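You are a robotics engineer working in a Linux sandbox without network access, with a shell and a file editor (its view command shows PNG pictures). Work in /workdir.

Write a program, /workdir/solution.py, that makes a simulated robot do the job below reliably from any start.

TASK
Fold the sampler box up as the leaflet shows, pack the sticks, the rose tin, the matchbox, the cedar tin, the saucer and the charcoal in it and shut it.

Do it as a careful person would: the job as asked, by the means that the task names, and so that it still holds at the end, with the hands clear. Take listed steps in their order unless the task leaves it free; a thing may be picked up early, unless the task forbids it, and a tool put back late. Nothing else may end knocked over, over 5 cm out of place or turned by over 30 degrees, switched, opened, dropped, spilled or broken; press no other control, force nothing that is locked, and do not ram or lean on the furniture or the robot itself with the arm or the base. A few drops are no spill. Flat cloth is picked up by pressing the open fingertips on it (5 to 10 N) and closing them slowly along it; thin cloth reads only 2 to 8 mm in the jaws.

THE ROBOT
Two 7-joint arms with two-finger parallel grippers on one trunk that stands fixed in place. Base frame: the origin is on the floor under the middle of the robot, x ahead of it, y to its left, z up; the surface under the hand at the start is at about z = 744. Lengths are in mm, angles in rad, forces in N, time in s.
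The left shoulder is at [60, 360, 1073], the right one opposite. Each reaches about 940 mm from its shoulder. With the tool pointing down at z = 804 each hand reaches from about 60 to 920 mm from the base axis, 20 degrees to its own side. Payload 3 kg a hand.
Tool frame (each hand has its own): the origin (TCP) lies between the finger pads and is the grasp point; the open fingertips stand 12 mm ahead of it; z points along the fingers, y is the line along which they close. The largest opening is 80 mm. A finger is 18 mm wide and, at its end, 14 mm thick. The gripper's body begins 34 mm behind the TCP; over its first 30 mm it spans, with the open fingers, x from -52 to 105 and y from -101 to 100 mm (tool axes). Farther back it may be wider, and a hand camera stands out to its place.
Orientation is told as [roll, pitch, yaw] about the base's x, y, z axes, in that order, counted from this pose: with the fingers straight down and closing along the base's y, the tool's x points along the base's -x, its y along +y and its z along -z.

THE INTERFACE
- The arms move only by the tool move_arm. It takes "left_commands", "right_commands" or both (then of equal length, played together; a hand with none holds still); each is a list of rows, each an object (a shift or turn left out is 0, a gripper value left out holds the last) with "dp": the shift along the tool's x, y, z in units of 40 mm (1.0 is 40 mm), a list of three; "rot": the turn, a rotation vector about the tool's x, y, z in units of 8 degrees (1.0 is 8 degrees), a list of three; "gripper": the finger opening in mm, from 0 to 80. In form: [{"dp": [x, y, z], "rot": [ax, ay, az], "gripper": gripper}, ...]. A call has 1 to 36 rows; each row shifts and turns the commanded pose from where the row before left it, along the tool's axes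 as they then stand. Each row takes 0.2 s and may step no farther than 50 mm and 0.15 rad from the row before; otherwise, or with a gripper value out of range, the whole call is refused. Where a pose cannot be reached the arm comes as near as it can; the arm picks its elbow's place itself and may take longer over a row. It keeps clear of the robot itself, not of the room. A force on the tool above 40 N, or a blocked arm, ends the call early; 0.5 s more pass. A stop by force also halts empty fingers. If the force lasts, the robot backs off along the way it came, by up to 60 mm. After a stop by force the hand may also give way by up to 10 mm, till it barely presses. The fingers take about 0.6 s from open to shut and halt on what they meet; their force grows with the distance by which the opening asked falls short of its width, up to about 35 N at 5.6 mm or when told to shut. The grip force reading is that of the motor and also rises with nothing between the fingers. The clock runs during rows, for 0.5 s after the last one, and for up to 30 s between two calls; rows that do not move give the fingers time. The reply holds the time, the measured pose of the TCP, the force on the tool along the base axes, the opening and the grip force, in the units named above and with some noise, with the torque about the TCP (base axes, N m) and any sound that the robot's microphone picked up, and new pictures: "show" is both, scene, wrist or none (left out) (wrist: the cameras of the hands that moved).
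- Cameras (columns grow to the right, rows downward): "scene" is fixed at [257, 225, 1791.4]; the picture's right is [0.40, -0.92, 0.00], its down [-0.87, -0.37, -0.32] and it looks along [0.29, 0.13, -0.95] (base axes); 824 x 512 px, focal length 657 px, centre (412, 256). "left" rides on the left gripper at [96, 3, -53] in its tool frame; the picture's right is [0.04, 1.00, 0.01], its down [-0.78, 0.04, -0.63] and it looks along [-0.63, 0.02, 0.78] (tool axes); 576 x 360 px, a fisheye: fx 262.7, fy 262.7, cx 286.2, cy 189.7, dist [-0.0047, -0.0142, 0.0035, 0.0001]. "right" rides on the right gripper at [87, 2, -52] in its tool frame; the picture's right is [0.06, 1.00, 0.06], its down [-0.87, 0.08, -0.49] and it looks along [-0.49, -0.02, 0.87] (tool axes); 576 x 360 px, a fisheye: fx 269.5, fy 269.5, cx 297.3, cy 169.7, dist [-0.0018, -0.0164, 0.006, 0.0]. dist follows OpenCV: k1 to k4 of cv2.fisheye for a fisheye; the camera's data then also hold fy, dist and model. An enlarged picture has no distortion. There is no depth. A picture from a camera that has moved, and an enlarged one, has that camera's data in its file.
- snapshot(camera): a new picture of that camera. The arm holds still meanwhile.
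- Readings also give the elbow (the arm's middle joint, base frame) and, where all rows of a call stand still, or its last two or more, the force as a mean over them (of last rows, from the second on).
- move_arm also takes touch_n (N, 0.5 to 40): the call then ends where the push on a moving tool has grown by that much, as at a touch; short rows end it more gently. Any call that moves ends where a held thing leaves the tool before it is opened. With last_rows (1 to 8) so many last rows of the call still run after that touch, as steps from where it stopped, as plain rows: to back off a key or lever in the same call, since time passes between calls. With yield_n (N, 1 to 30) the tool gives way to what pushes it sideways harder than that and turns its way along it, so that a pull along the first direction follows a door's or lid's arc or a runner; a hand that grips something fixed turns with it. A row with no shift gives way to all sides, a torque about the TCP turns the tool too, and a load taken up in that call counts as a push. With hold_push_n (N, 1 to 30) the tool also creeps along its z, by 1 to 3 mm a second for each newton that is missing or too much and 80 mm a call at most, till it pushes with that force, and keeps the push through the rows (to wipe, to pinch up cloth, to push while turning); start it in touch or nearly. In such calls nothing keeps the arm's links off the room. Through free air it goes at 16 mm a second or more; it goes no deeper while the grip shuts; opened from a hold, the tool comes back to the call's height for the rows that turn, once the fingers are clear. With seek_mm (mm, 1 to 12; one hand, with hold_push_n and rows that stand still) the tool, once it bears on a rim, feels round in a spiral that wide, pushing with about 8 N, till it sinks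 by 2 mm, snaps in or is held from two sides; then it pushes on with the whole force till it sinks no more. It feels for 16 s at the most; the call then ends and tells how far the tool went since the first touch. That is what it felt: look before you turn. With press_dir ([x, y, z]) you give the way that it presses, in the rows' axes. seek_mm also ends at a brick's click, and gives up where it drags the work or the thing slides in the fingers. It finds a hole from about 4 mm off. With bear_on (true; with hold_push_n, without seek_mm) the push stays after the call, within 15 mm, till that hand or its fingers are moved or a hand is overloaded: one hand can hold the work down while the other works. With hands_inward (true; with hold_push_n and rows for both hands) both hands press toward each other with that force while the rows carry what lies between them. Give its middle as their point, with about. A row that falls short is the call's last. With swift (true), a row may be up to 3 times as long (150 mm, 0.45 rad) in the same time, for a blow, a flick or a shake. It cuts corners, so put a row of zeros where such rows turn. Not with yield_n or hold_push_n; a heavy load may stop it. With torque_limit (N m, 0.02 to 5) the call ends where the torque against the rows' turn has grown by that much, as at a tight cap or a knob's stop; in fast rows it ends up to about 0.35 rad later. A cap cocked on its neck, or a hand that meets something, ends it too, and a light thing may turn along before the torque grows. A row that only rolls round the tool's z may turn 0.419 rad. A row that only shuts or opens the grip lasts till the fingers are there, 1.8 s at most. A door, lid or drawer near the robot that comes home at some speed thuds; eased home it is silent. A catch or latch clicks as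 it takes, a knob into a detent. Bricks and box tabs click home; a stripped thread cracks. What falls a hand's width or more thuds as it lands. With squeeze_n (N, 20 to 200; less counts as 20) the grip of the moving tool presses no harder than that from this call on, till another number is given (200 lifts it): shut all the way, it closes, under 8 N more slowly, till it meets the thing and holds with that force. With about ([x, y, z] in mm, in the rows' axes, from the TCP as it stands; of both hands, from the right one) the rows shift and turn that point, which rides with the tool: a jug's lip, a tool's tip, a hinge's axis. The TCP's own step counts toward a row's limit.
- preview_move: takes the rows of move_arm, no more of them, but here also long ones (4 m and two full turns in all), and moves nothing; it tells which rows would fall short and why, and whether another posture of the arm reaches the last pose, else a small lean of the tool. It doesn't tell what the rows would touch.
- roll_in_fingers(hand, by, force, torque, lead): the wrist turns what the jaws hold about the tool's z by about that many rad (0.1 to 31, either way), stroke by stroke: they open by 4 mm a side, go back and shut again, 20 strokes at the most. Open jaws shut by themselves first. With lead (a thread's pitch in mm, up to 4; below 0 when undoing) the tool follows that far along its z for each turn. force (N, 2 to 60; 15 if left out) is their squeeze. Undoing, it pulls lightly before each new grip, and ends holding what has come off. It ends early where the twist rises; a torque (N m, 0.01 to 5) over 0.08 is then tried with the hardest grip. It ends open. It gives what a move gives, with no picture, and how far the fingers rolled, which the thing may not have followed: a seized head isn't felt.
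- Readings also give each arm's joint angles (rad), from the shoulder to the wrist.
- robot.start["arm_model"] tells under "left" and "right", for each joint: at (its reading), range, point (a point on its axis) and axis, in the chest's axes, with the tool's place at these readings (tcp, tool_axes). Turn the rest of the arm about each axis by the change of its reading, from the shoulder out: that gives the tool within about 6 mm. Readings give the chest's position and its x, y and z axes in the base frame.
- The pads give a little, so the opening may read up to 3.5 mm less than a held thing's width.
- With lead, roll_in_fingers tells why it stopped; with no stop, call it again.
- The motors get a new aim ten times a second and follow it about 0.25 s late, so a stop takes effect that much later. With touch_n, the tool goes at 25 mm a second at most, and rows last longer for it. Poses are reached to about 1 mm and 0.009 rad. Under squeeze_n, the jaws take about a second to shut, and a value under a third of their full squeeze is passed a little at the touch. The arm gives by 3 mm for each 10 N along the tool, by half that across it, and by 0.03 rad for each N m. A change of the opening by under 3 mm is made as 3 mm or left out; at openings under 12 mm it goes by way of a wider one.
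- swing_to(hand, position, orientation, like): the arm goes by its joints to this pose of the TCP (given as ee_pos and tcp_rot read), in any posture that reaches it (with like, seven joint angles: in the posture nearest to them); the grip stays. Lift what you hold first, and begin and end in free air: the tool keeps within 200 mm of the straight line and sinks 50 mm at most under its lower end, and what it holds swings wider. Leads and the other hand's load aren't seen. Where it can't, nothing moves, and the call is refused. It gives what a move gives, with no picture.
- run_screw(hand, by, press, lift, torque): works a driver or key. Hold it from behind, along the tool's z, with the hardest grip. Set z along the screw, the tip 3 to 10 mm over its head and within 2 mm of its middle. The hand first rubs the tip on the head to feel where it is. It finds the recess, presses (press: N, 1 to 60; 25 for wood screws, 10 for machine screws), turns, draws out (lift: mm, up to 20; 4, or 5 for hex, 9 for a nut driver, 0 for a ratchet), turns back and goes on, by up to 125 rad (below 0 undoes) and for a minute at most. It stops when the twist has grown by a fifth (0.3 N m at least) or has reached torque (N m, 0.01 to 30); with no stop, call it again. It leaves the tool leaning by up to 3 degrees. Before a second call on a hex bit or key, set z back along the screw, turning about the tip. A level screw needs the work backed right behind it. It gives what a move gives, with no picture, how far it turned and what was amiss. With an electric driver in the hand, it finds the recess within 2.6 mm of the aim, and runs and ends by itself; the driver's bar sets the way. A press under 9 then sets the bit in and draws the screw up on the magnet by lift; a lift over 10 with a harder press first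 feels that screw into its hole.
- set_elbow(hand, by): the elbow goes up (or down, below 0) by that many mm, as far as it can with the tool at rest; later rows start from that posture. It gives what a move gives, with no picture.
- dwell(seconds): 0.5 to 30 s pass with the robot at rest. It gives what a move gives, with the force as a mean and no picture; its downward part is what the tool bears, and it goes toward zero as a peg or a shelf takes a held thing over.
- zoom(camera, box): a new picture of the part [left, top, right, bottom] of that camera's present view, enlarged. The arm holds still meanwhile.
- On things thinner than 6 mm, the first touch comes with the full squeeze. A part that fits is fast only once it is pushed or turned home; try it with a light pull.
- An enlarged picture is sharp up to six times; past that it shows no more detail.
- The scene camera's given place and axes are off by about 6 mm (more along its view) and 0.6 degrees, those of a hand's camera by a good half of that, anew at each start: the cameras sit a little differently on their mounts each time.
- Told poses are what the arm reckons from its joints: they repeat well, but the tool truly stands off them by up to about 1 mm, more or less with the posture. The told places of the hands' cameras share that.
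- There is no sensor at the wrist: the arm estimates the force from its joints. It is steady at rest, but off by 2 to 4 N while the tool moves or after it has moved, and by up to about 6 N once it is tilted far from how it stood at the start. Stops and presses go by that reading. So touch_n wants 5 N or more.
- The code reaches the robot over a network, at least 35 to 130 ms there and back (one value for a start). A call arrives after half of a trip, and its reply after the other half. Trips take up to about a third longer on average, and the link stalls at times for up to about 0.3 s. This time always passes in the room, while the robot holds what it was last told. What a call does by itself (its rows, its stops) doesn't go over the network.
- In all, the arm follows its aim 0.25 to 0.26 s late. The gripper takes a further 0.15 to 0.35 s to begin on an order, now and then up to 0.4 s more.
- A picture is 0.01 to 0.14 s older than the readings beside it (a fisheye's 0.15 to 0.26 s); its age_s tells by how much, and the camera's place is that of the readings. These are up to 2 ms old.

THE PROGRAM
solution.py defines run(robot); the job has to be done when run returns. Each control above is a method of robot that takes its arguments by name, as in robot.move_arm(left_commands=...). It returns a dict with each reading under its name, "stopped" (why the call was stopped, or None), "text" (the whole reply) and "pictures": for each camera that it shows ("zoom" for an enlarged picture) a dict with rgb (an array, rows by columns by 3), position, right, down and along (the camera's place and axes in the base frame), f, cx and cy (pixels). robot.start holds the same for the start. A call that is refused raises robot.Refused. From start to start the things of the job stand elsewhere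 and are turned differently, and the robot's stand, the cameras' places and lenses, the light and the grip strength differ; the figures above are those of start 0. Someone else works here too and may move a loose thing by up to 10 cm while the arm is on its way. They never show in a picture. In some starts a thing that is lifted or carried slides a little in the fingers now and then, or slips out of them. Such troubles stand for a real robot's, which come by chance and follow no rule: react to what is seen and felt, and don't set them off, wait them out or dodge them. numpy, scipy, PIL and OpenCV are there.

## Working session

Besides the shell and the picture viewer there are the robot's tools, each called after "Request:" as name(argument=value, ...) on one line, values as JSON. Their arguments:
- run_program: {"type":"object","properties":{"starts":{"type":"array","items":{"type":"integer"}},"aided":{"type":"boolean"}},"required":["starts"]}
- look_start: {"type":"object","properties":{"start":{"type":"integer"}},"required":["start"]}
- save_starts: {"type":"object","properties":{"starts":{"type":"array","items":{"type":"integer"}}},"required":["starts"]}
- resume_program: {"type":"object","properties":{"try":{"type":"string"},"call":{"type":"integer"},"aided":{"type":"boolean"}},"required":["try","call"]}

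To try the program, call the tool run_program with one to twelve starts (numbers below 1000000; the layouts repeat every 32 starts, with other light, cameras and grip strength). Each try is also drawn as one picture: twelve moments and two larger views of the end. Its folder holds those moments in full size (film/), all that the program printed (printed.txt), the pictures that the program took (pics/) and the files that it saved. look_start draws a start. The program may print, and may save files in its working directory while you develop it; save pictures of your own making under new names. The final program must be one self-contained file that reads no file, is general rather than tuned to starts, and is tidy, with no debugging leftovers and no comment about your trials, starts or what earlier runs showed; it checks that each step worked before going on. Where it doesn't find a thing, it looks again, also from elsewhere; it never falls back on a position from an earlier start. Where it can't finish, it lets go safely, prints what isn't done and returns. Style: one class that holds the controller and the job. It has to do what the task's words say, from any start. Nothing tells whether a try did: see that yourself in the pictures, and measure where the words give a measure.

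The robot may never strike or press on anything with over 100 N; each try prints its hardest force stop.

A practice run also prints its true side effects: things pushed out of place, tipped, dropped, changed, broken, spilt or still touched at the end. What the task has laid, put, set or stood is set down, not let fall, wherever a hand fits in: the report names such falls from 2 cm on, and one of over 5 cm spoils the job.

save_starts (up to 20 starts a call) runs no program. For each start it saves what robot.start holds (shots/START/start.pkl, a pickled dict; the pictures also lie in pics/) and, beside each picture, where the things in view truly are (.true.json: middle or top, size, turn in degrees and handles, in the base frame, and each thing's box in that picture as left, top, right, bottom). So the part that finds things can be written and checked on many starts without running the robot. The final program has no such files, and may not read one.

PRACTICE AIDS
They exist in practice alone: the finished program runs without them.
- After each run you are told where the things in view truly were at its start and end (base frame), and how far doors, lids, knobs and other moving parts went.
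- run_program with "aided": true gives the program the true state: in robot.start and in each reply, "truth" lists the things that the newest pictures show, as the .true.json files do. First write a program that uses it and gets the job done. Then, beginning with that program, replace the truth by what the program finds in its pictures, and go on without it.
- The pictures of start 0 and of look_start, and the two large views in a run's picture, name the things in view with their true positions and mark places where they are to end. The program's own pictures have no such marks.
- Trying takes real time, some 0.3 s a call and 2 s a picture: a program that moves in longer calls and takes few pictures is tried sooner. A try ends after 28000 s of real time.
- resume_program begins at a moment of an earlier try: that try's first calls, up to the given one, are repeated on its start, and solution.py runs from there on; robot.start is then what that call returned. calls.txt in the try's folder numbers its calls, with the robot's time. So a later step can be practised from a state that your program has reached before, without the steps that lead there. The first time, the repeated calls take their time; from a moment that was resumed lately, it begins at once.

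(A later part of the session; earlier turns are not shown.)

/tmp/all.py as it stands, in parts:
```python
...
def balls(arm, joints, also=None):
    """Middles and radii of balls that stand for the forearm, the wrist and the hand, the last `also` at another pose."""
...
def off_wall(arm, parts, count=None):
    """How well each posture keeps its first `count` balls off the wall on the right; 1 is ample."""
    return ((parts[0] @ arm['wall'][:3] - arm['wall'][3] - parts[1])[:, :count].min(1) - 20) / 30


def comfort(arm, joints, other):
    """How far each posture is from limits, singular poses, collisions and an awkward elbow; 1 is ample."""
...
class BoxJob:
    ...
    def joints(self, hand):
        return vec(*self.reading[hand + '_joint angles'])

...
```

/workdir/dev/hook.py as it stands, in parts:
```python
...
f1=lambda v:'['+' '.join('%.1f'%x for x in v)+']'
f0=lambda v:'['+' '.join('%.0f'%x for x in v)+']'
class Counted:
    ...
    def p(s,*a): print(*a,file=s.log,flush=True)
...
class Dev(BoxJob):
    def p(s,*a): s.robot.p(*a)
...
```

```bash
cd /workdir; sed -n 163,435p src/f_fold.py
```

```text
    def shift_blank(self, *strokes):
        """Takes the blank by its far side to a place where the right hand can make these strokes."""
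        self.pinch('left', 'far side', CARD, self.far_hold(self.box['far side']), self.far_hold())
        self.box = self.best_place(lambda: [('left', [self.far_hold()])] + [('right', stroke()) for stroke in strokes])
        self.go('left', self.far_hold(), self.far_hold(rise=-2), stride=8, twist=3, hold=1)
        self.look(*HANDS, expect={'near side': 62, 'far side': 90})

    def ear_stroke(self, hand, sign, way=BACK_EAR_WAY, height=20):
        """Poses with which the shut fingers push an ear round; the way is given for the far back ear."""
        end = 1 if hand == 'left' else -1

        def pusher(x, y, z):
            def leaning(lean):
                return self.pose((sign * x + 20 * sin(lean), end * y, z), ry(-lean) @ rx(-15 * end) @ rz(-90 * end), grip=0)
            return leaning(self.lean_to_reach(hand, leaning, range(-15 if hand == 'left' else 0, 16)))

        return [pusher(*way[0], 80), *[pusher(x, y, height) for x, y in way], pusher(*way[-1], 80)]

    def sweep_ear(self, hand, stroke):
        self.travel(hand, *stroke)
        self.go(hand, raised(stroke[0], -15, 0), hold=2)
        self.go(hand, stroke[1], stride=8)
        self.go(hand, *stroke[2:], stride=12, hold=1)

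    def fold_front_ears(self):
        """Turns both front ears in; the near one less, as its side still leans out."""
        def near():
            return self.ear_stroke('right', -1, LEANING_EAR_WAY, 28)

        def far():
            return self.ear_stroke('right', 1, FRONT_EAR_WAY)

        for name, stroke, least, rest in (('near front ear', near, 42, 62), ('far front ear', far, 70, 82)):
            if self.box[name] < least:
                self.shift_blank(stroke)
                self.sweep_ear('right', stroke())
                self.look(*HANDS, expect={name: rest})
                self.require(name, least)

    def fold_front_wall(self):
        rolled = self.box['wall top'] + self.box['inner wall']
        if rolled > 155 and self.box['front wall'] > 80:
            self.park('left')
            self.travel('right', self.front_hold(rise=60), self.front_hold(rise=-20))
            self.go('right', raised(self.front_hold(), 40, 80), hold=1)
        else:
            if not self.things:
                self.clear_space()
            self.fold_front_ears()
            if rolled < 50:
                self.roll_front_wall()
            else:
                self.bring_wall_back()
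        self.lock_front_wall()

    def wall_fork(self, z, opening):
        return self.pose((0, -66, z), rz(180), (0, -opening / 2, TIP), opening)

    def roll_front_wall(self):
        """Raises the front wall and rolls the inner wall over both ears, leaving the jaws astride it."""
        def lifter(y, z):
            return self.pose((20, y, z), rx(15) @ rz(90), (-9, 0, TIP), 10)

        def roller(x, y, z, lean):
            return self.pose((x, y, z), ry(-lean) @ rz(90), (-9, -40, TIP), 80)

        def turner(yaw, lean):
            return self.pose((0, -62, 35), rz(yaw - 90) @ ry(lean) @ rz(90), (0, -47, TIP))

        def turning():
            return [turner(yaw, 15) for yaw in range(90, 166, 15)] + [turner(180, 0)]

        def stroke():
            return [lifter(-200, 70), lifter(-200, 6), lifter(-60, 72), roller(-46, -58, 65, 24), roller(-7, -54, 35, 0),
                    *turning(), self.wall_fork(20, 24)]

        self.shift_blank(stroke)
        self.travel('right', *stroke())
        self.move([self.far_hold(83, pitch=-4.5)], [lifter(-200, 70)])
        self.go('right', lifter(-200, 35), stride=15)
        if self.touch('right', lifter(-200, 6), 10) and self.measured('right')[0][2] > lifter(-200, 12)[0][2]:
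            self.things.clear()
            raise Setback('something lies before the blank')
        self.go('right', lifter(-200, 6), lifter(-185, 6), stride=4)
        self.move([self.far_hold(83, rise=-2)], [lifter(-180, 12)], stride=4)
        self.go('right', *[lifter(*point) for point in ((-176, 25), (-168, 40), (-157, 50), (-135, 64), (-110, 76), (-90, 84))],
                stride=10)
        self.go('left', self.far_hold(rise=-2), hold=1)
        self.look(*HANDS, expect={'front wall': 77, 'wall top': 29, 'inner wall': 7, 'near front ear': 84, 'far front ear': 89})
        self.require('front wall', 55)
        self.go('right', lifter(-75, 82), lifter(-60, 72), stride=10)
        self.jaws['right'] = 80
        self.go('right', roller(-46, -58, 70, 0), roller(-46, -58, 68, 12), roller(-46, -58, 65, 24), stride=10)
        self.go('right', roller(-10, -58, 65, 22), stride=8)
        self.go('right', roller(-7, -50, 54, 12), roller(-7, -52, 44, 4), roller(-7, -54, 35, 0), stride=4, hold=1)
        self.go('right', *turning(), hold=1)
        self.look(*HANDS, expect={'front wall': 90, 'wall top': 97, 'inner wall': 31, 'near side': 90, 'near front ear': 90})
        self.close_on_wall(75)

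    def bring_wall_back(self):
        """For a rolled wall that has sprung open: one finger stands it up, then the other presses the inner wall down."""
        def stroke():
            return [self.pose((0, y, z), rx(lean) @ rz(180), (0, opening / 2, TIP), opening) for y, z, lean, opening in (
                (-140, 85, 30, 76), (-140, 36, 30, 76), (-121, 34, 30, 76), (-105, 38, 30, 76), (-86, 38, 30, 76),
                (-86, 38, 30, 48), (-86, 34, 15, 44), (-87, 35, 0, 40))]

        self.shift_blank(stroke)
        self.travel('right', *stroke())
        for pose in stroke():
            self.go('right', pose, stride=5, twist=3, hold=1)
        self.look(*HANDS, expect={'front wall': 88, 'wall top': 97, 'inner wall': 20, 'near side': 85, 'near front ear': 90})
        self.close_on_wall(35)

    def close_on_wall(self, opening):
        """Takes the blank over from the left hand by closing the right one's jaws round the rolled wall."""
        self.require('front wall', 75)
        self.release('left')
        self.go('right', *[self.wall_fork(35, width) for width in range(opening, 23, -5)], self.wall_fork(20, 24), stride=3)
        self.withdraw('left', self.far_hold(rise=60), self.within_reach('left', self.pose((20, 170, 120), rx(-12) @ rz(-90))))

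    def lock_front_wall(self):
        """Squeezes the doubled wall together and presses it down, so that its tabs click into their slots.

        The tabs scrape over the floor, which takes several squeezes.
        """
        def astride(z, y=-83, grip=None):
            return self.pose((0, y, z), rz(180), grip=grip)

        def squeeze():
            for _ in range(20):
                if self.grip('right', 0, hold=0) < 10.5:
                    return
                self.grip('right', self.opening('right') + 8, hold=0)
            raise Setback('the inner wall does not go down')

        self.holds['right'] = 'front wall', self.aim['right'][0][2], 3 * CARD
        for force, stride in ((33, 0.8), (38, 1.2), (38, 2.5)):
            self.go('right', astride(18, -81), stride=3)
            squeeze()
            self.look(*HANDS, expect={'wall top': 71, 'inner wall': 108})
            self.grip('right', 15, hold=0)
            self.go('right', astride(12), stride=3)
            squeeze()
            self.touch('right', astride(-14), force - 2, stride)
            self.grip('right', 13, hold=0)
            self.touch('right', astride(-18), force if self.clicks < 2 else 22, stride)
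            self.go('right', astride(14), astride(14, grip=30 if self.clicks >= 2 else 15), stride=3, hold=2)
            if self.clicks >= 2:
                break
        else:
            raise Setback('the tabs do not take')
        self.holds['right'], self.loose = None, [name for name in HINGES if name not in LOCKED]
        self.go('right', astride(80), hold=1)
        self.look(*HANDS, expect=dict.fromkeys(LOCKED, 90))
        self.leeway = round(FREED - self.shift_station(FREED, WORK_SPACE))

    def fold_back_ears(self):
        for name, sign in (('near back ear', -1), ('far back ear', 1)):
            if self.box[name] < 83:
                self.shift_tray(lambda: [('left', self.ear_stroke('left', sign))])
                self.sweep_ear('left', self.ear_stroke('left', sign))
                self.look('left', expect={name: 90})
                self.require(name, 83)

    def shift_tray(self, tasks):
        """Slides the tray to a place that suits the tasks, and holds it down there."""
        def holds():
            return [self.front_hold(), self.front_hold(10)]

        goal = self.best_place(lambda: tasks() + [('right', holds())])
        self.pinch('right', 'front wall', 3 * CARD, self.front_hold(), *self.as_if(goal, holds))
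        self.go('right', self.front_hold(), stride=3)
        ahead = self.shifted('left', (0, max(self.to_box(vec(goal['x'], goal['y'], 0))[1], 0), 0))
        self.box = goal
        self.move([ahead], [self.front_hold()], stride=10, twist=2)
        self.go('right', self.front_hold(rise=-5), stride=3, hold=1)
        self.look(*HANDS)

    def raise_back_wall(self):
        """Stands the back wall and the lid up to crease them, then lays the lid back on the table."""
        def lifter(y, z, lean=35):
            return self.pose((0, y, z), rx(-lean) @ rz(-90), (-9, 0, -6), 0)

        def on_arc(angle):
            return lifter(86.5 + 250 * cos(angle), 1.5 + 250 * sin(angle))

        def stroke():
            return [lifter(365, 120), lifter(365, 62), on_arc(45), on_arc(92), lifter(74, 246, 48), lifter(101, 70, 44), lifter(330, 120),
                    self.pose((0, 330, 0), rz(-90)), self.pose((0, 147, 0), rz(-90))]

        self.shift_tray(lambda: [('left', stroke())])
        self.travel('left', *stroke())
        self.go('right', self.front_hold(10))
        self.go('left', lifter(365, 62), lifter(328, 62), stride=10)
        self.move([on_arc(16)], [self.front_hold(rise=-2)], twist=3.5)
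        self.go('left', *[on_arc(angle) for angle in (25, 35, 45, 55, 65, 75, 85, 92)], stride=25)
        self.go('left', lifter(74, 246, 48), lifter(88, 170, 48), lifter(101, 70, 44), stride=15, hold=1)
        self.look(*HANDS, expect={'back wall': 88, 'lid': 14})
        self.require('back wall', 70)
        self.go('left', lifter(200, 90, 44), lifter(320, 130), self.pose((0, 300, 250), rz(-90)), stride=25)
        self.go('left', self.within_reach('left', self.pose((-30, 200, 270), rz(-20), grip=80)), hold=2)
        self.look(*HANDS, expect={'back wall': 36, 'lid': 12})

    def lay_lid_flat(self):
        def presser(share, along=195):
            wall, lid = share * self.box['back wall'], share * (self.box['back wall'] + self.box['lid'])
            point = (0, 86.5 + 49 * cos(wall) + along * cos(lid), 3 + 49 * sin(wall) + along * sin(lid))
            return self.pose(point, rz(-90), (9, 0, TIP), 60)

        def stroke():
            return [presser(share) for share in np.linspace(1.15, 0.04, 10)]

        if not self.holds['right']:
            self.shift_tray(lambda: [('left', stroke())])
        arc = stroke()
        self.travel('left', *arc, presser(0, 10), height=250)
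        self.go('left', *arc, stride=15)
        self.go('left', presser(0), stride=1.5, hold=1)
        self.go('left', *arc[:2:-1], hold=1)
        self.look(*HANDS, expect={'back wall': 15, 'lid': -3})
        self.go('left', self.pose((0, 160, 120), rx(-10) @ rz(-90)), self.pose((0, 145, 25), rx(-10) @ rz(-90)), stride=25)
        self.go('left', self.pose((0, 147, 0), rx(-10) @ rz(-90)), stride=1.5, hold=2)
        self.go('left', self.pose((0, 240, 130), rz(-90)), hold=1)
        self.look('left', expect={'back wall': 4, 'lid': 3})
        self.require('back wall', -15, 15)

    def stand_up(self, name, right_over):
        """Hooks a wing or the flap up with one finger while the other holds the lid down.

        Creased right over, it springs back to upright; else it is left leaning outward.
        """
        _, hinge, outward, _ = PANELS[name]
        hinge, outward = vec(hinge[0], hinge[1] or 228, 0), vec(*outward, 0)
        yaw = 0 if name == 'flap' else -90
        sign = round(outward @ rz(yaw)[:, 1])

        def fork(out, z, lean, opening=80, finger=-1):
            return self.pose(hinge + out * outward + vec(0, 0, z), turn(np.cross((0, 0, 1), outward), lean) @ rz(yaw),
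                             (0, finger * sign * opening / 2, TIP), opening)

        def stroke():
            return [fork(-40, 110, 0), fork(-24, 100, 14), fork(-24, 70, 18), fork(-52, 35, 18), fork(-55, 3, -25, 36), fork(-25, 0, 3, 36, 1),
                    fork(8, 35, 0, 36, 1), fork(-10, 120, 0, 36, 1)]

        self.shift_tray(lambda: [('left', stroke())])
        self.travel('left', *stroke())
        position, axes = panel_frames(self.box)['lid']
        height = self.to_box(position + axes @ (hinge + 40 * outward))[2]
        self.move([fork(-24, 100, 14)], [self.front_hold(float(np.clip(8 - height / 6, 0, 8)))], hold=1)
        self.go('left', fork(-24, 70, 18), fork(-24, 35, 18), stride=20)
        self.go('left', fork(-52, 35, 18), stride=6)
        self.go('right', self.front_hold(rise=-8), stride=3)
        self.go('left', fork(-52, 20, 9), fork(-53, 4, 0), fork(-54, -1, -8), stride=4, hold=1)
        closing = ((68, -15), (57, -22), (46, -25), (36, -25)) if right_over else ((68, -13), (56, -19), (48, -23))
        for opening, lean in closing:
            self.go('left', fork(-55 if right_over else -53, -3 - 14 * sin(lean), lean, opening), stride=2, twist=2)
        if right_over:
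            self.go('left', fork(-56, 3, -15, 36), fork(-59, 3, -5, 36), stride=3, twist=4)
            self.go('left', fork(-25, -1, 3, 36, 1), stride=1, twist=1.2, hold=2)
            self.go('left', fork(-20, 20, 0, 36, 1), fork(8, 35, 0, 36, 1), fork(8, 70, 0, 36, 1), stroke()[-1], stride=20, hold=1)
        else:
            self.go('left', fork(-53, 4, -8), fork(-53, 120, 0), stride=20, hold=1)
        self.look('left', expect={name: 90 if right_over else 56, 'back wall': 2, 'lid': 3})
        self.require(name, 84 if right_over else 40)

    def set_for_packing(self):
        self.shift_tray(self.shutting_strokes)
        self.go('right', self.front_hold(), stride=3)
        self.release('right')
        self.go('right', self.front_hold(rise=90), hold=1)
        self.look(*HANDS)
        self.things.clear()
```

```bash
cd /workdir; grep -n "travel r" runs/114_start419/log.txt | sed -n 1,40p | cut -c1-150 | awk 'NR>3' | head -24; sed -n 222,234p runs/114_start418/log.txt | cut -c1-170; sed -n 234,275p runs/114_start418/log.txt | grep -v withdraw | cut -c1-170
```

```text
9:    m #20 travel r[-0 -130 100] F[-1 0 -2] w80.0 [-0.6 0.4 1.1 2.6 -0.7 0.5 -0.4] [223 -384 1355]
18:    m #31 travel r[83 -409 278] F[-0 2 -1] w80.0 [0.2 -0.3 -0.3 2.6 -0.1 0.9 0.2] [36 -389 1397]
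20:    m #34 travel r[37 -358 278] F[1 -1 -1] w80.0 [0.2 -0.5 -0.1 2.7 -0.1 0.9 -1.3] [-9 -386 1391]
25:    m #39 travel r[-20 -110 270] F[1 -1 1] w80.0 [1.1 -0.3 -0.4 2.6 -0.2 0.9 -0.7] [77 -403 1396]
30:    m #45 travel r[97 -167 149] F[1 -1 1] w80.0 [-0.5 0.2 0.9 2.5 -1.4 0.3 -1.5] [180 -357 1377]
41:    m #57 travel r[-114 -90 149] F[2 0 -1] w0.0 [0.5 -0.2 0.6 2.9 -0.6 0.3 0.1] [35 -324 1397]
72:    m #96 travel r[-136 -122 148] F[1 0 1] w27.9 [0.2 -0.7 1.3 3.0 1.4 0.6 -1.1] [-131 -316 1334]
86:    m #112 travel r[-20 -110 270] F[-2 -1 0] w0.0 [0.8 -0.4 0.0 2.7 0.0 0.9 -0.5] [20 -402 1394]
95:    m #123 travel r[-136 -122 148] F[-1 1 2] w80.0 [0.2 -0.6 1.2 3.0 1.4 0.5 -1.1] [-108 -316 1350]
103:    m #133 travel r[121 -123 149] F[-3 -1 -1] w0.0 [-0.9 0.4 1.3 2.6 -0.4 0.4 -0.7] [209 -420 1357]
112:    m #144 travel r[20 -209 148] F[0 -1 0] w0.0 [0.8 -0.1 -0.4 2.8 0.5 0.4 -1.5] [101 -360 1397]
148:    m #183 travel r[0 -83 149] F[-0 -1 -1] w30.4 [-0.7 0.3 1.3 2.5 -0.6 0.6 -1.9] [205 -380 1365]
256:    m #307 travel r[-20 -110 270] F[0 1 -1] w49.6 [-2.1 0.5 2.6 2.6 -0.3 0.9 -0.7] [59 -454 1386]
259:    m #311 travel r[-0 -83 149] F[-1 1 1] w80.0 [-1.2 0.4 1.6 2.6 -0.6 0.6 -2.0] [179 -423 1371]
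291:    m #346 travel r[90 -360 278] F[-2 -0 -2] w34.4 [0.2 -0.3 -0.3 2.5 -0.1 0.9 0.1] [33 -392 1397]
293:    m #349 travel r[44 -325 278] F[1 -1 0] w79.7 [0.1 -0.5 -0.2 2.7 -0.1 0.9 -1.4] [-12 -382 1391]
296:    m #352 travel r[42 -258 148] F[-0 -2 0] w79.7 [-0.4 -0.1 0.5 2.8 0.2 0.5 -1.0] [98 -331 1396]
318:    m #375 travel r[236 -349 148] F[-2 1 0] w29.1 [0.6 0.4 -0.8 2.1 0.5 0.7 -1.3] [246 -299 1335]
340:    m #398 travel r[239 -256 148] F[-3 -1 0] w52.1 [-0.5 0.4 0.5 2.1 -0.3 0.7 -0.6] [242 -412 1339]
361:    m #420 travel r[43 -220 238] F[1 1 0] w39.4 [0.5 -0.3 -0.3 2.7 -0.1 0.8 0.3] [41 -395 1397]
362:    m #421 travel r[-65 -246 149] F[0 -0 -1] w39.4 [-0.0 -0.3 0.4 2.8 -0.1 0.9 -0.4] [52 -328 1398]
380:    m #440 travel r[-17 -200 149] F[-1 1 -1] w51.1 [-0.0 -0.2 0.4 2.9 0.2 0.5 -1.4] [59 -330 1398]
401:    m #462 travel r[43 -220 238] F[-0 1 -1] w51.8 [0.5 -0.3 -0.3 2.7 -0.1 0.8 0.3] [41 -394 1397]
402:    m #463 travel r[-100 -185 149] F[-1 -1 -1] w51.8 [1.2 -0.3 -0.7 2.8 -0.4 0.9 -0.1] [95 -421 1392]
    m #263 shift_tray:7 r[-0 -83 26] F[1 -2 -1] w9.5 c236
    m #264 shift_tray:10 l[-23 227 120] F[0 -0 2] w36.2 r[-0 -84 26] F[1 -3 -1] w9.5 c236
    m #265 shift_tray:11 r[0 -83 24] F[-1 -4 4] w9.5 c236
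  L #267 shift_tray:12 0.95 mv[-1 -0 0] err[-0.3 0.8 -0.5] y0.1
    m #268 withdraw:3 l[-21 228 148] F[-0 -1 2] w36.2 c234
    m #269 travel l[-82 228 148] F[3 -0 3] w36.2 [1.4 -0.7 -1.4 2.7 -1.0 0.9 -0.6] [112 569 1318]
    m #270 stand_up:22 l[-97 228 91] F[3 1 4] w79.9 r[0 -86 26] F[1 -2 -1] w9.5 c247
    m #271 stand_up:23 l[-96 227 22] F[2 0 4] w79.9 c250
    m #272 stand_up:24 l[-69 228 23] F[-1 0 2] w79.9 c246
    m #273 stand_up:25 r[1 -83 24] F[-1 -3 11] w9.5 c228
    m #274 stand_up:26 l[-68 229 5] F[0 0 2] w79.9 c230
!! SETBACK stopped in row 8 (left hand): the force on the tool passed its limit at 40 N (the readings are from after the stop); the commanded pose is now the mea [('stand
  L #277 setback  err[0.6 -0.3 0.5] y-0.9 lid=4(0) NWg=0(37)
  L #277 setback  err[0.6 -0.3 0.5] y-0.9 lid=4(0) NWg=0(37)
    m #280 let_go:8 r[1 -80 27] F[1 -3 -0] w49.4 c233
    m #284 travel l[-19 229 271] F[2 2 3] w79.9 [1.4 -0.8 -1.2 2.4 -0.8 1.2 -0.7] [110 577 1312]
    m #287 travel r[-20 -111 270] F[2 -1 0] w49.4 [-0.4 0.4 1.1 1.9 -0.4 1.1 -0.8] [230 -347 1352]
    m #288 review:6 l[-20 230 270] F[1 -0 2] w79.9 r[-20 -110 270] F[2 -1 0] w79.4 c242
  L #290 review:7 0.97 mv[8 3 -1] err[0.1 0.8 -0.5] y0.4 BW=5? lid=6 NWg=19 FBE=89?
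    m #291 travel r[0 -84 148] F[2 -1 0] w79.4 [-0.0 0.6 0.7 1.8 -0.5 0.9 -2.3] [292 -311 1298]
    m #292 pinch:5 r[0 -83 60] F[0 -1 -2] w33.5 c240
    m #293 pinch:6 r[0 -83 26] F[1 -1 0] w33.5 c252
    m #294 pinch:8 r[0 -83 26] F[3 -2 1] w9.5 c253
    m #295 shift_tray:7 r[0 -83 26] F[3 -2 1] w9.5 c253
    m #296 shift_tray:10 l[-52 230 270] F[1 1 3] w79.9 r[-0 -83 26] F[0 -3 0] w9.7 c245
    m #297 shift_tray:11 r[-0 -83 26] F[-2 -5 10] w9.7 c245
  L #299 shift_tray:12 0.98 mv[0 -0 0] err[-0.4 0.7 -0.5] y0.1 IW=90(92) BW=4
    m #300 travel l[-82 229 148] F[1 0 4] w79.9 [1.5 -0.7 -1.5 2.6 -1.0 0.9 -0.6] [136 566 1315]
    m #301 stand_up:22 l[-96 229 90] F[1 1 2] w79.9 r[-0 -85 27] F[-1 0 0] w9.7 c238
    m #302 stand_up:23 l[-96 228 22] F[0 -2 3] w79.9 c242
    m #303 stand_up:24 l[-68 228 23] F[-1 2 2] w79.9 c238
    m #304 stand_up:25 r[1 -83 26] F[-3 -4 17] w9.7 c224
    m #305 stand_up:26 l[-68 229 8] F[-3 7 10] w79.7 r[1 -83 26] F[-2 -3 15] w9.5 c233
    m #306 stand_up:29 l[-62 229 13] F[-6 6 12] w68.9 r[1 -83 26] F[-1 -3 15] w9.5 c237
    m #307 stand_up:29 l[-53 229 17] F[-3 6 13] w56.7 r[2 -83 26] F[-1 -3 16] w9.5 c219
    m #308 stand_up:29 l[-47 229 17] F[-3 3 12] w45.4 r[2 -83 26] F[-1 -3 15] w9.5 c212
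    m #309 stand_up:29 l[-44 228 16] F[-4 3 13] w36.2 r[2 -83 26] F[-1 -3 16] w9.5 c210
    m #310 stand_up:31 l[-41 227 8] F[2 0 8] w36.2 r[2 -83 26] F[-2 -3 15] w9.5 c236
    m #311 stand_up:32 l[-40 227 6] F[-2 1 20] w36.7 r[2 -83 26] F[-1 -3 15] w9.5 c229
    m #312 stand_up:33 l[-54 228 120] F[1 -0 2] w36.2 r[2 -83 26] F[-1 -3 16] w9.5 c226
  L #313 stand_up:36 0.95 mv[2 0 -1] err[0.7 0.2 -0.5] y-0.1 BW=0? lid=2? NWg=94
== fold_flap MARK 314 662s
    m #315 shift_tray:7 r[-0 -83 26] F[-0 -1 -0] w9.5 c226
    m #316 shift_tray:10 l[-54 228 120] F[1 0 2] w36.2 r[0 -84 27] F[1 -1 0] w9.7 c226
    m #317 shift_tray:11 r[0 -84 26] F[-3 -4 11] w9.7 c226
  L #319 shift_tray:12 0.97 mv[1 -1 -0] err[-0.0 1.0 -0.5] y-0.5
    m #321 travel l[-0 299 149] F[2 -1 2] w36.2 [1.7 -0.4 -1.8 2.4 -0.6 0.7 0.5] [164 497 1351]
    m #322 stand_up:22 l[-0 314 90] F[0 1 2] w79.7 r[0 -86 26] F[1 -0 0] w9.7 c314
```

```bash
cd /workdir; cat src/c_arm.py; sed -n 260,389p src/e_job.py
```

```text
# ---------------------------------------------------------------------------------------------
# Arms
# ---------------------------------------------------------------------------------------------

ARM_LENGTH = 719.0                      # shoulder to wrist, stretched
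WRIST_BACK, WRIST_ASIDE = 207.0, 88.0   # the wrist's place behind and beside the TCP


def arm_of(start, hand):
    """The arm's model in the base frame, with a cautious guess of where the wall on the right is."""
    model = start['arm_model'][hand]
    chest, axes = vec(*start['chest position']), np.array(start['chest axes'])
    axis = np.array(model['axis']) @ axes
    return dict(at=vec(*model['at']), range=np.array(model['range']), point=np.array(model['point']) @ axes + chest,
                axis=axis / np.linalg.norm(axis, axis=1, keepdims=True), tcp=vec(*model['tcp']) @ axes + chest,
                tool=(np.array(model['tool_axes']) @ axes).T, side=1 if hand == 'left' else -1, wall=vec(0, 1, 0, -590))


def forward(arm, joints):
    """For many postures at once: TCP, tool axes, a point on each joint, and the Jacobian."""
    axes, shift = np.tile(np.eye(3), (len(joints), 1, 1)), np.zeros((len(joints), 3))
    points, spins = [], []
    for point, axis, angle in zip(arm['point'], arm['axis'], (joints - arm['at']).T):
        points.append(axes @ point + shift)
        spins.append(axes @ axis)
        axes = axes @ rotation(np.outer(angle, axis))
        shift = points[-1] - axes @ point
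    tcp, points, spins = axes @ arm['tcp'] + shift, np.stack(points, 1), np.stack(spins, 1)
    jacobian = np.concatenate([np.cross(spins, tcp[:, None] - points) / 1000, spins], 2).transpose(0, 2, 1)
    return tcp, axes @ arm['tool'], points, jacobian


def solve(arm, joints, pose, rounds):
    """The postures nearest to the given ones that reach the pose, and by how much each misses it."""
    for _ in range(rounds):
        tcp, axes, _, jacobian = forward(arm, joints)
        miss = np.concatenate([(pose[0] - tcp) / 1000, rotvec(pose[1] @ axes.transpose(0, 2, 1))], 1)
        back = jacobian.transpose(0, 2, 1)
        step = (back @ np.linalg.solve(jacobian @ back + 1e-5 * np.eye(6), miss[..., None]))[..., 0]
        joints = np.clip(joints + step / np.maximum(abs(step).max(1, keepdims=True) / 0.3, 1), *arm['range'].T)
    return joints, abs(miss).max(1)


def between(a, b, share):
    return a[0] + (b[0] - a[0]) * share, a[1] @ rotation(rotvec(a[1].T @ b[1]) * share)


def backed(pose, distance, grip=None):
    """The pose drawn back along the fingers."""
    return pose[0] - distance * pose[1][:, 2], pose[1], grip


def raised(pose, height, grip=None):
    return pose[0] + vec(0, 0, height), pose[1], grip


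def steps_between(a, b, stride, twist):
    angle = math.degrees(np.linalg.norm(rotvec(a[1].T @ b[1])))
    return max(1, math.ceil(np.linalg.norm(b[0] - a[0]) / stride), math.ceil(angle / twist))


def balls(arm, joints, also=None):
    """Middles and radii of balls that stand for the forearm, the wrist and the hand, the last `also` at another pose."""
    tcp, axes, points, jacobian = forward(arm, joints)
    elbow, wrist = points[:, 3], points[:, 4]
    forearm, motor = arm['side'] * jacobian[:, 3:, 4], -arm['side'] * jacobian[:, 3:, 5]
    parts = [(elbow + 60 * jacobian[:, 3:, 3], 66), (elbow - 60 * jacobian[:, 3:, 3], 66), (wrist + 280 * forearm, 62),
             (wrist + 190 * forearm + 30 * motor, 55), (wrist + 90 * forearm + 85 * motor, 38), (wrist + 80 * motor, 55), (wrist, 55)]
    hands = [(tcp, axes)] + ([(also[0][None], also[1][None])] if also else [])
    parts += [(tcp + axes @ vec(*at), radius) for tcp, axes in hands for at, radius in (
        ((0, 0, -250), 50), ((0, 0, -200), 46), ((0, 0, -150), 46), ((0, 72, -65), 34), ((0, -72, -65), 34),
        ((-10, 0, -75), 44), ((92, 0, -65), 28), ((0, 0, -10), 25))]
    return np.stack([middle for middle, _ in parts], 1), vec(*[radius for _, radius in parts])


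def clearance(ours, theirs):
    """The least gap between either forearm and the other arm with its hand."""
    gaps = np.linalg.norm(ours[0][:, :, None] - theirs[0][:, None], axis=-1) - ours[1][:, None] - theirs[1]
    return np.minimum(gaps[:, :7].min((1, 2)), gaps[:, :, :7].min((1, 2)))


def off_wall(arm, parts, count=None):
    """How well each posture keeps its first `count` balls off the wall on the right; 1 is ample."""
    return ((parts[0] @ arm['wall'][:3] - arm['wall'][3] - parts[1])[:, :count].min(1) - 20) / 30


def comfort(arm, joints, other):
    """How far each posture is from limits, singular poses, collisions and an awkward elbow; 1 is ample."""
    _, _, points, jacobian = forward(arm, joints)
    parts, elbow = balls(arm, joints), points[:, 3] - arm['point'][0]
    shoulder = points[:, 1:2] + vec(60, -60)[:, None] * jacobian[:, None, 3:, 1], vec(66, 66)
    return np.min([np.minimum(joints - arm['range'][:, 0], arm['range'][:, 1] - joints).min(1) / 0.35,
                   np.linalg.svd(jacobian, compute_uv=False)[:, -1] / 0.07,
                   (clearance(parts, other) - 25) / 50 if other else np.ones(len(joints)),
                   (clearance(parts, shoulder) - 20) / 40, off_wall(arm, parts, 10),
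                   (elbow[:, 2] + 130) / 120, (elbow[:, 0] + 260) / 60], 0)


def good_postures(arm, now, poses, other=None):
    """Postures at the first pose from which the arm can follow all the poses, with their comfort, the best first."""
    toward = -arm['side'] * math.radians(bearing(poses[0][0] - arm['point'][0]))
    seeds = [now] + [(toward + swivel, lean, -swivel, 2.0, 0.5 * swivel * lean, 1.0, roll)
                     for swivel in np.arange(-1.8, 1.9, 0.3) for lean in (-0.4, 0.3, 0.8) for roll in (-2.4, 0.8)]
    first, miss = solve(arm, np.array(seeds), poses[0], 30)
    first = first[miss < 1e-3]
    if not len(first):
        return []
    joints, worst, wrist_bends = first, comfort(arm, first, other), [first[:, 5]]
    for share in (0.3, 0.5, 0.7):
        worst = np.minimum(worst, off_wall(arm, balls(arm, now + share * (first - now))) + 0.3)
    for a, b in zip(poses, poses[1:]):
        count = steps_between(a, b, 30, 8)
        for k in range(count):
            joints, miss = solve(arm, joints, between(a, b, (k + 1) / count), 3)
            worst = np.minimum(worst, comfort(arm, joints, other) - 100 * miss)
        wrist_bends.append(joints[:, 5])
    start = forward(arm, now[None])[0]
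    bulge = np.linalg.norm(forward(arm, (first + now) / 2)[0] - (start + poses[0][0]) / 2, axis=1)
    outward = balls(arm, joints)[0][:, 1:6, 1].mean(1) * arm['side']
    steady = np.minimum(np.abs(wrist_bends), 0.25).mean(0)      # near no bend at all, the wrist may flip over
    score = np.minimum(worst, 1) + 2 * steady - np.maximum(bulge - 50, 0) / 60 + outward / 400 - 0.03 * abs(first - now).max(1)
    return [(first[k], worst[k]) for k in np.argsort(-score) if worst[k] > 0.05]


def spare_reach(arm, pose):
    offset = pose[0] - WRIST_BACK * pose[1][:, 2] - arm['point'][0]
    along = offset @ pose[1][:, 2]
    return ARM_LENGTH - math.hypot(math.sqrt(offset @ offset - along ** 2) - WRIST_ASIDE, along)


def lattice(xs, ys, zs):
    return np.stack(np.meshgrid(xs, ys, zs), -1).reshape(-1, 3).astype(float)


def finger_points(pose, opening):
    across = opening / 2 + np.linspace(0, 14, 5)
    half = np.vstack([lattice(np.linspace(-9, 9, 6), across, (TIP,)), lattice((-10, 10), across + 12, (-20, -32))])
    return pose[0] + np.vstack([half, half * (1, -1, 1)]) @ pose[1].T


BODY_POINTS = np.vstack([lattice((-30, 0, 30), range(-100, 101, 10), (-34, -65, -100)),
                         lattice((-52,), (-40, 0, 40), (-35, -100)),
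                         lattice((60, 85, 110), (-35, 0, 35), (-45, -100)),
                         lattice((-70, 0, 70), (-70, 0, 70), (-170, -260))])


def hand_solids(pose, opening):
    """Blocks that enclose a hand and its wrist."""
    gap = opening / 2
    return [placed(solid, *pose) for solid in (
        block(-12, 12, gap - 2, gap + 30, -36, 15), block(-12, 12, -gap - 30, 2 - gap, -36, 15),
        block(-56, 36, -105, 105, -130, -31), block(30, 125, -40, 40, -110, -35), block(-75, 75, -75, 75, -330, -100))]


        wall = self.arms[hand]['wall']
        pose = self.within_reach(hand, (place + wall[:3] * max(0, 200 + wall[3] - wall[:3] @ place), DOWN, None))
        if np.linalg.norm(self.aim[hand][0] - pose[0]) > 10:
            self.travel(hand, pose)

    def within_reach(self, hand, pose):
        """A pose in free air, brought nearer to the shoulder or farther from it as need be."""
        away = (pose[0] - self.arms[hand]['point'][0]) * (1, 1, 0)
        poses = [(pose[0] + shift * away / np.linalg.norm(away), *pose[1:]) for shift in sorted(range(-500, 300, 5), key=abs)]
        return next((pose for pose in poses if 30 < spare_reach(self.arms[hand], pose) < 395), pose)

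    def lean_to_reach(self, hand, pose_at, leans):
        """The smallest of the leans that brings pose_at(lean) in easy reach, or else nearest to it."""
        return min(leans, key=lambda lean: (max(abs(spare_reach(self.arms[hand], pose_at(lean)) - 207), 193), abs(lean)))

    # ----- Looking ----------------------------------------------------------------------------

    def hands_now(self):
        return [solid for hand in HANDS for solid in hand_solids(self.measured(hand), self.opening(hand))]

    def contents(self):
        return [dict(thing, foot=self.to_base(thing['foot']), yaw=thing['yaw'] + self.box['yaw']) for thing in self.packed.values()]

    def view(self, name, picture=None):
        """A picture, with what is needed to fit the box to it."""
        picture = picture or self.robot.snapshot(camera=name)['pictures'][name]
        blockers = self.hands_now() + [thing_solid(thing, 3) for thing in self.contents() if self.box['back wall'] < 60]
        palette = palette_of(corrected(picture, self.errors[name]), self.box, blockers, self.palettes[name])
        if self.leaflet is None or np.allclose(palette, self.palettes[name], atol=0.35 * math.dist(*self.palettes[name])):
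            self.palettes[name] = palette
        return dict(picture, name=name, blockers=blockers, palette=self.palettes[name],
                    materials=materials(picture['rgb'], self.palettes[name]),
                    brightness=picture['rgb'][..., 1:].mean(2, dtype=np.float32))

    def look(self, *hands, expect=None, widely=False):
        """Measures the box anew. `expect` holds guesses for the hinges that have just been moved.

        Returns the share of the box's edges that are seen where they should be.
        """
        def fitted(hinges, trials, doubt):
            slack = dict(x=8, y=8, yaw=4, **{name: 15 if name in hinges else 2 for name in self.loose})
            box = search_box(samples, self.box, trials, 0.12 if widely else 0.5)
            box, _, share = fit_box(views, box, slack, self.errors)
            return share - doubt + agreement(samples, box) / 500 / len(views), share, box

        self.box.update(expect or {})
        views = [self.view(hand) for hand in hands]
        samples = area_samples(self.cameras(views))
        moved = [name for name in self.loose if widely or name in (expect or {})]
        fits = [fitted(moved, [], 0)]
        if moved:
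            fits.append(fitted(moved, hinge_trials(moved), 0.02))
        if widely or best_of(*fits)[1] < 0.4:
            fits.append(fitted(self.loose, place_trials(self.loose), 0 if widely else 0.15))
        _, share, self.box = best_of(*fits)
        return share

    def cameras(self, views):
        return [corrected(view, self.errors[view['name']]) for view in views]

    def require(self, name, low, high=180):
        if not low <= self.box[name] <= high:
            raise Setback(f'the {name} stands at {self.box[name]:.0f} degrees')

    def review(self):
        """Looks at the whole box from above, without counting on what was known of it."""
        for shift in (0, 60, -60):
            known, before = self.box, self.to_base((0, 0, 0))
            for hand, y, yaw in (('left', 230, -90), ('right', -110, 90)):
                self.travel(hand, self.within_reach(hand, self.pose((-20, y + shift, 270), rz(yaw))), height=270)
            self.move(*[[raised(self.aim[hand], 0, 80)] for hand in HANDS], hold=1)
            if self.look(*HANDS, widely=True) < 0.4:
                self.box = known
            elif np.linalg.norm(self.to_box(before)) < 30:
                return
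        raise Setback('the box is not seen well enough')

    def on_table(self, points):
        """Points of the base frame as depth behind the table's edge, way along it to the left, and height."""
        return (points - self.edge[0]) @ rz(self.edge[1])

    def table_point(self, depth, along, height=0):
        return self.edge[0] + rz(self.edge[1]) @ vec(depth, along, height)

    def from_edge(self, point=(0, 0, 0)):
        """How far a point of the box frame lies behind the table's edge."""
        return self.on_table(self.to_base(point))[0]

    def locate_blank(self):
        for shift in (150, 150, -300):
            pictures = {name: self.robot.snapshot(camera=name)['pictures'][name] for name in self.errors}
            score, self.box = best_of(*[find_blank(picture, 742) for picture in pictures.values()])
            if score > 0.33:
                views = [self.view(name, pictures[name]) for name in HANDS]
                self.box = fit_box(views, self.box, dict(x=30, y=30, z=6, yaw=3), self.errors, reaches=(45, 30, 20, 12, 8))[0]
                return
            self.go('left', (self.aim['left'][0] + vec(0, shift, 0), self.aim['left'][1], None), hold=1)
        raise Setback('the blank is nowhere to be seen')

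    def survey(self):
        """Finds the blank, the table's height and edge, and how the hands' cameras really sit."""
        self.locate_blank()
        views = []
        for x, yaw, height in ((-70, 0, 150), (0, 90, 180), (10, 180, 150), (0, 90, 100)):
            for hand, y, sign in (('left', 200, -1), ('right', -130, 1)):
                self.travel(hand, self.within_reach(hand, self.pose((x, y, height), rz(sign * yaw))), height=100)
            self.reading = self.robot.dwell(seconds=0.5)
            views += [self.view(hand) for hand in HANDS]
        cameras = dict.fromkeys(HANDS, vec(4, 4, 4, 0.5, 0.5, 0.5))
        self.box = fit_box(views, self.box, dict(x=10, y=10, z=8, yaw=2), self.errors, cameras, (25, 14, 8, 4, 2))[0]
        self.go('left', self.pose((30, 200, 14), rz(-90), grip=0))
        if not self.touch('left', self.pose((30, 200, -8), rz(-90)), 7, 0.8):
            raise Setback('the table is not felt where it is seen')
        self.box['z'] = self.measured('left')[0][2] - TIP - CARD
        self.go('left', self.pose((30, 200, 100), rz(-90)))
        self.box, self.errors, share = fit_box(views, self.box, dict(x=5, y=5, yaw=1), self.errors, cameras)
        support, *self.edge = find_table_edge(self.cameras(views[2:6]), self.box)
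        if share < 0.5 or support < 20:
            raise Setback('the blank or the edge of the table is not seen well enough')
        self.leaflet = find_leaflet(self.cameras(views), self.edge)
        self.arms['right']['wall'], = self.walls()[1]
        self.station = self.on_table(self.to_base((0, 0, 0)))[1]
        self.shift_station(50, WORK_SPACE + FREED)

    def shift_station(self, most, bound):
        """Takes the place of work to the right: toward the middle between the arms, and within bounds."""
        shift = max(np.clip(self.table_point(95, self.station)[1] - 100, 0, most), self.station - self.leaflet - bound)
        self.station -= shift
        return shift
```

```bash
cd /workdir; grep -n "DRIFT\|  ! " runs/114_start419/log.txt | cut -c1-260 | head; sed -n 283,302p runs/114_start419/calls.txt | cut -c1-160
```

```text
141:  ! #176 ['heard: click, click']
283 462.1 s move_arm
284 463.4 s move_arm
285 463.4 s snapshot
286 463.5 s snapshot
287 463.6 s snapshot
288 465.3 s dwell
289 467.1 s move_arm
290 468.8 s move_arm
291 470.6 s move_arm
292 472.0 s move_arm
293 473.2 s swing_to
294 474.5 s move_arm
295 475.5 s set_elbow
296 476.6 s set_elbow
297 477.5 s set_elbow
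298 478.4 s set_elbow
299 478.5 s snapshot
300 478.6 s snapshot
301 478.7 s snapshot
302 480.4 s dwell
```

```bash
cd /workdir; cat > dev/x.py <<'E'

_move=Dev.move
def move(s,left=(),right=(),**k):
    try: return _move(s,left,right,**k)
    finally:
        a=s.arms['right']; q=s.joints('right')[None]
        s.p('      q',s.reading['right_joint angles'],f0(s.reading['right_elbow']),'wall %.2f %.2f'%(off_wall(a,balls(a,q),3)[0],off_wall(a,balls(a,q))[0]),'comf %.2f'%comfort(a,q,None)[0],f1(a['wall']*(100,100,100,1)))
        if s.reading['stopped']: s.p(s.reading['text'][:600])
Dev.move=move
E
grep "== " runs/114_start419/log.txt | tr '\n' ';'; X=dev/x.py MF=0 STOP=set_for_packing dev/build 114_start419 281
```

```text
== find_blank MARK 0 0s;== clear_space MARK 27 39s;== raise_near_side MARK 43 73s;== raise_far_side MARK 69 114s;== fold_front_ears MARK 91 165s;== fold_front_wall MARK 139 275s;== fold_back_ears MARK 181 391s;== raise_back_wall MARK 209 468s;== lay_lid_flat MARK 228 523s;== fold_far_wing MARK 239 563s;== fold_near_wing MARK 260 607s;== fold_flap MARK 281 668s;== set_box_ready MARK 331 752s;== pack_sticks MARK 342 767s;== pack_rose_tin MARK 372 812s;== pack_matchbox MARK 395 844s;== pack_cedar_tin MARK 418 875s;== pack_saucer MARK 460 931s;== pack_charcoal MARK 532 1026s;== shut_lid MARK 574 1074s;== END MARK 609 1136s;
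```

```bash
cd /workdir; X=dev/x.py MF=0 STOP=set_box_ready dev/build 114_start419 281; tail -c 300 solution.py | head -c 100
```

```text
4(K\x01K\x03K\x03\x86\x94h\x1a\x89CH_\xc4[\xc9\xba\xcf\xef?\xe6k\x90\xcc\xbf\xbe\xbb\xbf\xfb\xc0\x9b
```

Request:
resume_program(try="114_start419", call=281, aided=true)

```text
start 419: the program ran to its end; ended at 485 s after 18 calls; force stops 2, the hardest at 44 N; side effects: sampler front is still touched; sampler inner is still touched; picture: runs/115_start419/film.png
truly, at the start (base frame, mm): sampler box middle [411.0, 17.0, 733.0], turned -2.0 degrees; sticks middle [441.0, -325.0, 741.0], turned -124.0 degrees; sampler box inside top [411.0, 19.0, 734.0], turned -2.0 degrees; rose tin middle [621.0, -443.0, 742.0], turned -10.0 degrees; matchbox middle [635.0, -351.0, 739.0], turned 47.0 degrees; cedar tin middle [318.0, -318.0, 742.0], turned 91.0 degrees; saucer middle [295.0, -252.0, 740.0], turned 175.0 degrees; charcoal middle [549.0, -322.0, 741.0], turned -64.0 degrees; box leaflet middle [688.0, -54.0, 864.0], turned -98.0 degrees; sampler box right side middle [522.0, 13.0, 733.0], turned to 0.0 degrees (shut 90.0, open 0.0); sampler box right back ear middle [526.0, 123.0, 733.0], turned to 0.0 degrees (shut 90.0, open 0.0); sampler box right front ear middle [518.0, -100.0, 733.0], turned to -0.0 degrees (shut 90.0, open 0.0); sampler box right lid wing middle [520.0, 233.0, 733.0], turned to 0.0 degrees (shut 90.0, open 0.0); sampler box back wall middle [415.0, 128.0, 733.0], turned to -0.0 degrees (shut 90.0, open 0.0); sampler box front wall middle [407.0, -94.0, 733.0], turned to -0.0 degrees (shut 90.0, open 0.0); sampler box wall top middle [406.0, -122.0, 733.0], turned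 to -0.0 degrees (shut 90.0, open 0.0)
truly, at the end (base frame, mm): sampler box middle [445.0, -63.0, 733.0], turned -8.0 degrees; sticks middle [441.0, -325.0, 741.0], turned -124.0 degrees; sampler box inside top [445.0, -62.0, 735.0], turned -8.0 degrees; rose tin middle [621.0, -443.0, 742.0], turned -10.0 degrees; matchbox middle [635.0, -351.0, 739.0], turned 47.0 degrees; cedar tin middle [318.0, -318.0, 742.0], turned 91.0 degrees; saucer middle [295.0, -252.0, 740.0], turned 175.0 degrees; charcoal middle [549.0, -322.0, 741.0], turned -64.0 degrees; sampler box inner wall middle [433.0, -143.0, 760.0], turned to 106.7 degrees (shut 90.0, open 0.0); sampler box front wall middle [432.0, -149.0, 758.0], turned to 90.0 degrees (shut 90.0, open 0.0); sampler box wall top middle [432.0, -146.0, 783.0], turned to 73.6 degrees (shut 90.0, open 0.0); sampler box right front ear middle [490.0, -154.0, 758.0], turned to 89.6 degrees (shut 90.0, open 0.0); sampler box lid flap middle [489.0, 243.0, 749.0], turned to 55.1 degrees (shut 90.0, open 0.0); sampler box left side middle [358.0, -51.0, 758.0], turned to 88.5 degrees (shut 90.0, open 0.0); sampler box right side middle [531.0, -76.0, 758.0], turned to 88.5 degrees (shut 90.0, open 0.0); sampler box lid middle [476.0, 151.0, 733.0], turned to -0.4 degrees (shut 90.0, open 0.0)
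truly, parts that move: sampler box right side turns from 90 (shut) to 0 (open) degrees: 0 at the start, 0 to 134.7 on the way, 88.5 at the end; sampler box right back ear turns from 90 (shut) to 0 (open) degrees: 0 at the start, -0.6 to 85.3 on the way, 85.3 at the end; sampler box right front ear turns from 90 (shut) to 0 (open) degrees: -0 at the start, -0.5 to 94.9 on the way, 89.6 at the end; sampler box right lid wing turns from 90 (shut) to 0 (open) degrees: 0 at the start, 0 to 172 on the way, 95.4 at the end; sampler box back wall turns from 90 (shut) to 0 (open) degrees: -0 at the start, -2.4 to 88.4 on the way, 0.1 at the end; sampler box front wall turns from 90 (shut) to 0 (open) degrees: -0 at the start, -0.1 to 90.8 on the way, 90 at the end; sampler box wall top turns from 90 (shut) to 0 (open) degrees: -0 at the start, -0.1 to 98.7 on the way, 73.6 at the end; sampler box lid turns from 90 (shut) to 0 (open) degrees: 0 at the start, -3.3 to 11.1 on the way, -0.4 at the end
```

```bash
cd /workdir; cut -c1-200 runs/115_start419/log.txt | head -30; grep -n "shift_tray:1[01]\|stand_up:2[25]\|stand_up:33" runs/114_start419/log.txt | sed -n 8,22p | cut -c1-150
```

```text
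== fold_flap MARK 281 0s
    m #282 shift_tray:7 r[0 -84 26] F[1 -1 -2] w9.3 c134
      q [-0.354, 0.515, 0.702, 2.524, -1.025, 0.389, -1.714] [276 -383 1317] wall 2.89 2.89 comf 1.00 [14.2 99.0 0.0 -564.3]
    m #283 shift_tray:10 l[-53 228 120] F[-1 0 0] w36.3 r[1 -83 26] F[1 -1 -1] w9.3 c134
      q [-0.356, 0.518, 0.705, 2.522, -1.025, 0.391, -1.73] [277 -384 1316] wall 2.88 2.88 comf 1.00 [14.2 99.0 0.0 -564.3]
    m #284 shift_tray:11 r[0 -83 22] F[-2 -3 8] w9.3 c136
      q [-0.344, 0.527, 0.688, 2.519, -1.047, 0.38, -1.712] [279 -383 1314] wall 2.91 2.91 comf 1.00 [14.2 99.0 0.0 -564.3]
  L #286 shift_tray:12 0.94 mv[4 1 -0] err[0.1 0.0 -0.1] y0.3 FW=90 WT=90(73) IW=90(107) NS=90 NFE=90 NBE=93? NWg=92 FS=90 FFE=90 FBE=91? FWg=94?
    m #287 withdraw:3 l[-57 227 148] F[-1 1 2] w36.3 c147
      q [-0.342, 0.527, 0.686, 2.52, -1.049, 0.379, -1.71] [279 -383 1314] wall 2.92 2.92 comf 1.00 [14.2 99.0 0.0 -564.3]
    m #288 travel l[-0 300 148] F[-0 1 -0] w36.3 [1.2 0.0 -0.9 2.6 0.0 0.5 0.1] [142 329 1388]
    m #289 stand_up:22 l[0 314 90] F[0 2 1] w80.0 r[-0 -87 27] F[-1 1 0] w9.3 c265
      q [-0.417, 0.534, 0.684, 2.552, -1.072, 0.244, -1.751] [279 -400 1312] wall 2.29 2.29 comf 1.00 [14.2 99.0 0.0 -564.3]
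    m #290 stand_up:23 l[0 314 23] F[-0 0 1] w80.0 c244
      q [-0.415, 0.534, 0.682, 2.552, -1.073, 0.246, -1.749] [279 -400 1312] wall 2.30 2.30 comf 1.00 [14.2 99.0 0.0 -564.3]
    m #291 stand_up:24 l[0 286 22] F[-1 1 1] w80.0 c218
      q [-0.415, 0.534, 0.682, 2.552, -1.073, 0.246, -1.749] [279 -400 1312] wall 2.30 2.30 comf 1.00 [14.2 99.0 0.0 -564.3]
    m #292 stand_up:25 r[0 -83 22] F[-3 -3 15] w9.3 c215
      q [-0.361, 0.539, 0.7, 2.51, -1.058, 0.389, -1.71] [281 -387 1312] wall 2.79 2.79 comf 1.00 [14.2 99.0 0.0 -564.3]
    m #293 stand_up:26 l[0 288 9] F[-4 9 12] w79.4 r[0 -84 22] F[-2 -2 12] w9.3 c122
      q [-0.363, 0.541, 0.702, 2.508, -1.052, 0.391, -1.714] [282 -387 1311] wall 2.78 2.78 comf 1.00 [14.2 99.0 0.0 -564.3]
    m #294 stand_up:29 l[1 281 12] F[-3 7 11] w67.6 r[0 -83 22] F[-2 -2 14] w9.3 c111
      q [-0.363, 0.541, 0.702, 2.508, -1.052, 0.393, -1.714] [282 -387 1311] wall 2.78 2.78 comf 1.00 [14.2 99.0 0.0 -564.3]
    m #295 stand_up:29 l[1 275 15] F[-2 9 15] w57.4 r[0 -83 22] F[-1 -2 13] w9.3 c100
      q [-0.363, 0.543, 0.702, 2.508, -1.051, 0.393, -1.714] [282 -387 1311] wall 2.78 2.78 comf 1.00 [14.2 99.0 0.0 -564.3]
    m #296 stand_up:29 l[1 270 16] F[-2 6 13] w47.4 r[0 -83 22] F[-0 -1 9] w9.3 c91
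      q [-0.363, 0.543, 0.702, 2.508, -1.051, 0.393, -1.714] [282 -387 1311] wall 2.78 2.78 comf 1.00 [14.2 99.0 0.0 -564.3]
    m #297 stand_up:35 l[0 286 120] F[-1 1 1] w80.0 r[0 -83 22] F[-3 -4 12] w9.3 c187
      q [-0.358, 0.539, 0.698, 2.508, -1.061, 0.389, -1.705] [281 -386 1312] wall 2.81 2.81 comf 1.00 [14.2 99.0 0.0 -564.3]
  L #298 stand_up:36 0.88 mv[5 0 -0] err[-0.7 -0.7 -0.1] y0.4 flap=55 FBE=87?
201:    m #242 shift_tray:11 r[-1 -83 24] F[-2 -2 9] w9.6 c289
205:    m #247 stand_up:22 l[97 228 91] F[0 1 0] w79.7 r[-1 -86 26] F[-1 -1 -0] w9.6 c265
208:    m #250 stand_up:25 r[-0 -84 24] F[-1 -6 22] w9.6 c224
216:    m #258 stand_up:33 l[54 228 120] F[-1 1 1] w35.6 r[-0 -84 23] F[-1 -5 18] w9.6 c257
220:    m #262 shift_tray:10 l[4 228 120] F[-1 1 1] w35.6 r[-0 -83 26] F[-1 -1 -1] w9.6 c267
221:    m #263 shift_tray:11 r[0 -83 23] F[-1 -2 8] w9.3 c269
225:    m #268 stand_up:22 l[-97 228 91] F[-2 2 0] w80.0 r[-0 -87 27] F[-1 -0 0] w9.6 c183
228:    m #271 stand_up:25 r[0 -84 23] F[-4 -4 15] w9.6 c126
236:    m #279 stand_up:33 l[-54 228 120] F[-0 -0 1] w36.0 r[1 -84 23] F[-1 -3 12] w9.3 c137
240:    m #283 shift_tray:10 l[-53 228 120] F[-0 0 1] w36.0 r[0 -83 26] F[1 -1 -1] w9.6 c134
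241:    m #284 shift_tray:11 r[0 -84 22] F[-1 -1 1] w9.3 c136
264:    m #316 shift_tray:10 l[-20 230 270] F[-0 1 1] w79.7 r[0 -83 26] F[-0 -0 -0] w9.6 c211
265:    m #317 shift_tray:11 r[0 -83 26] F[-3 -3 14] w9.6 c211
268:    m #321 stand_up:22 l[0 314 90] F[-1 1 1] w79.7 r[-0 -86 26] F[-1 1 -0] w9.6 c260
271:    m #324 stand_up:25 r[-0 -83 26] F[-5 -8 24] w9.6 c212
```

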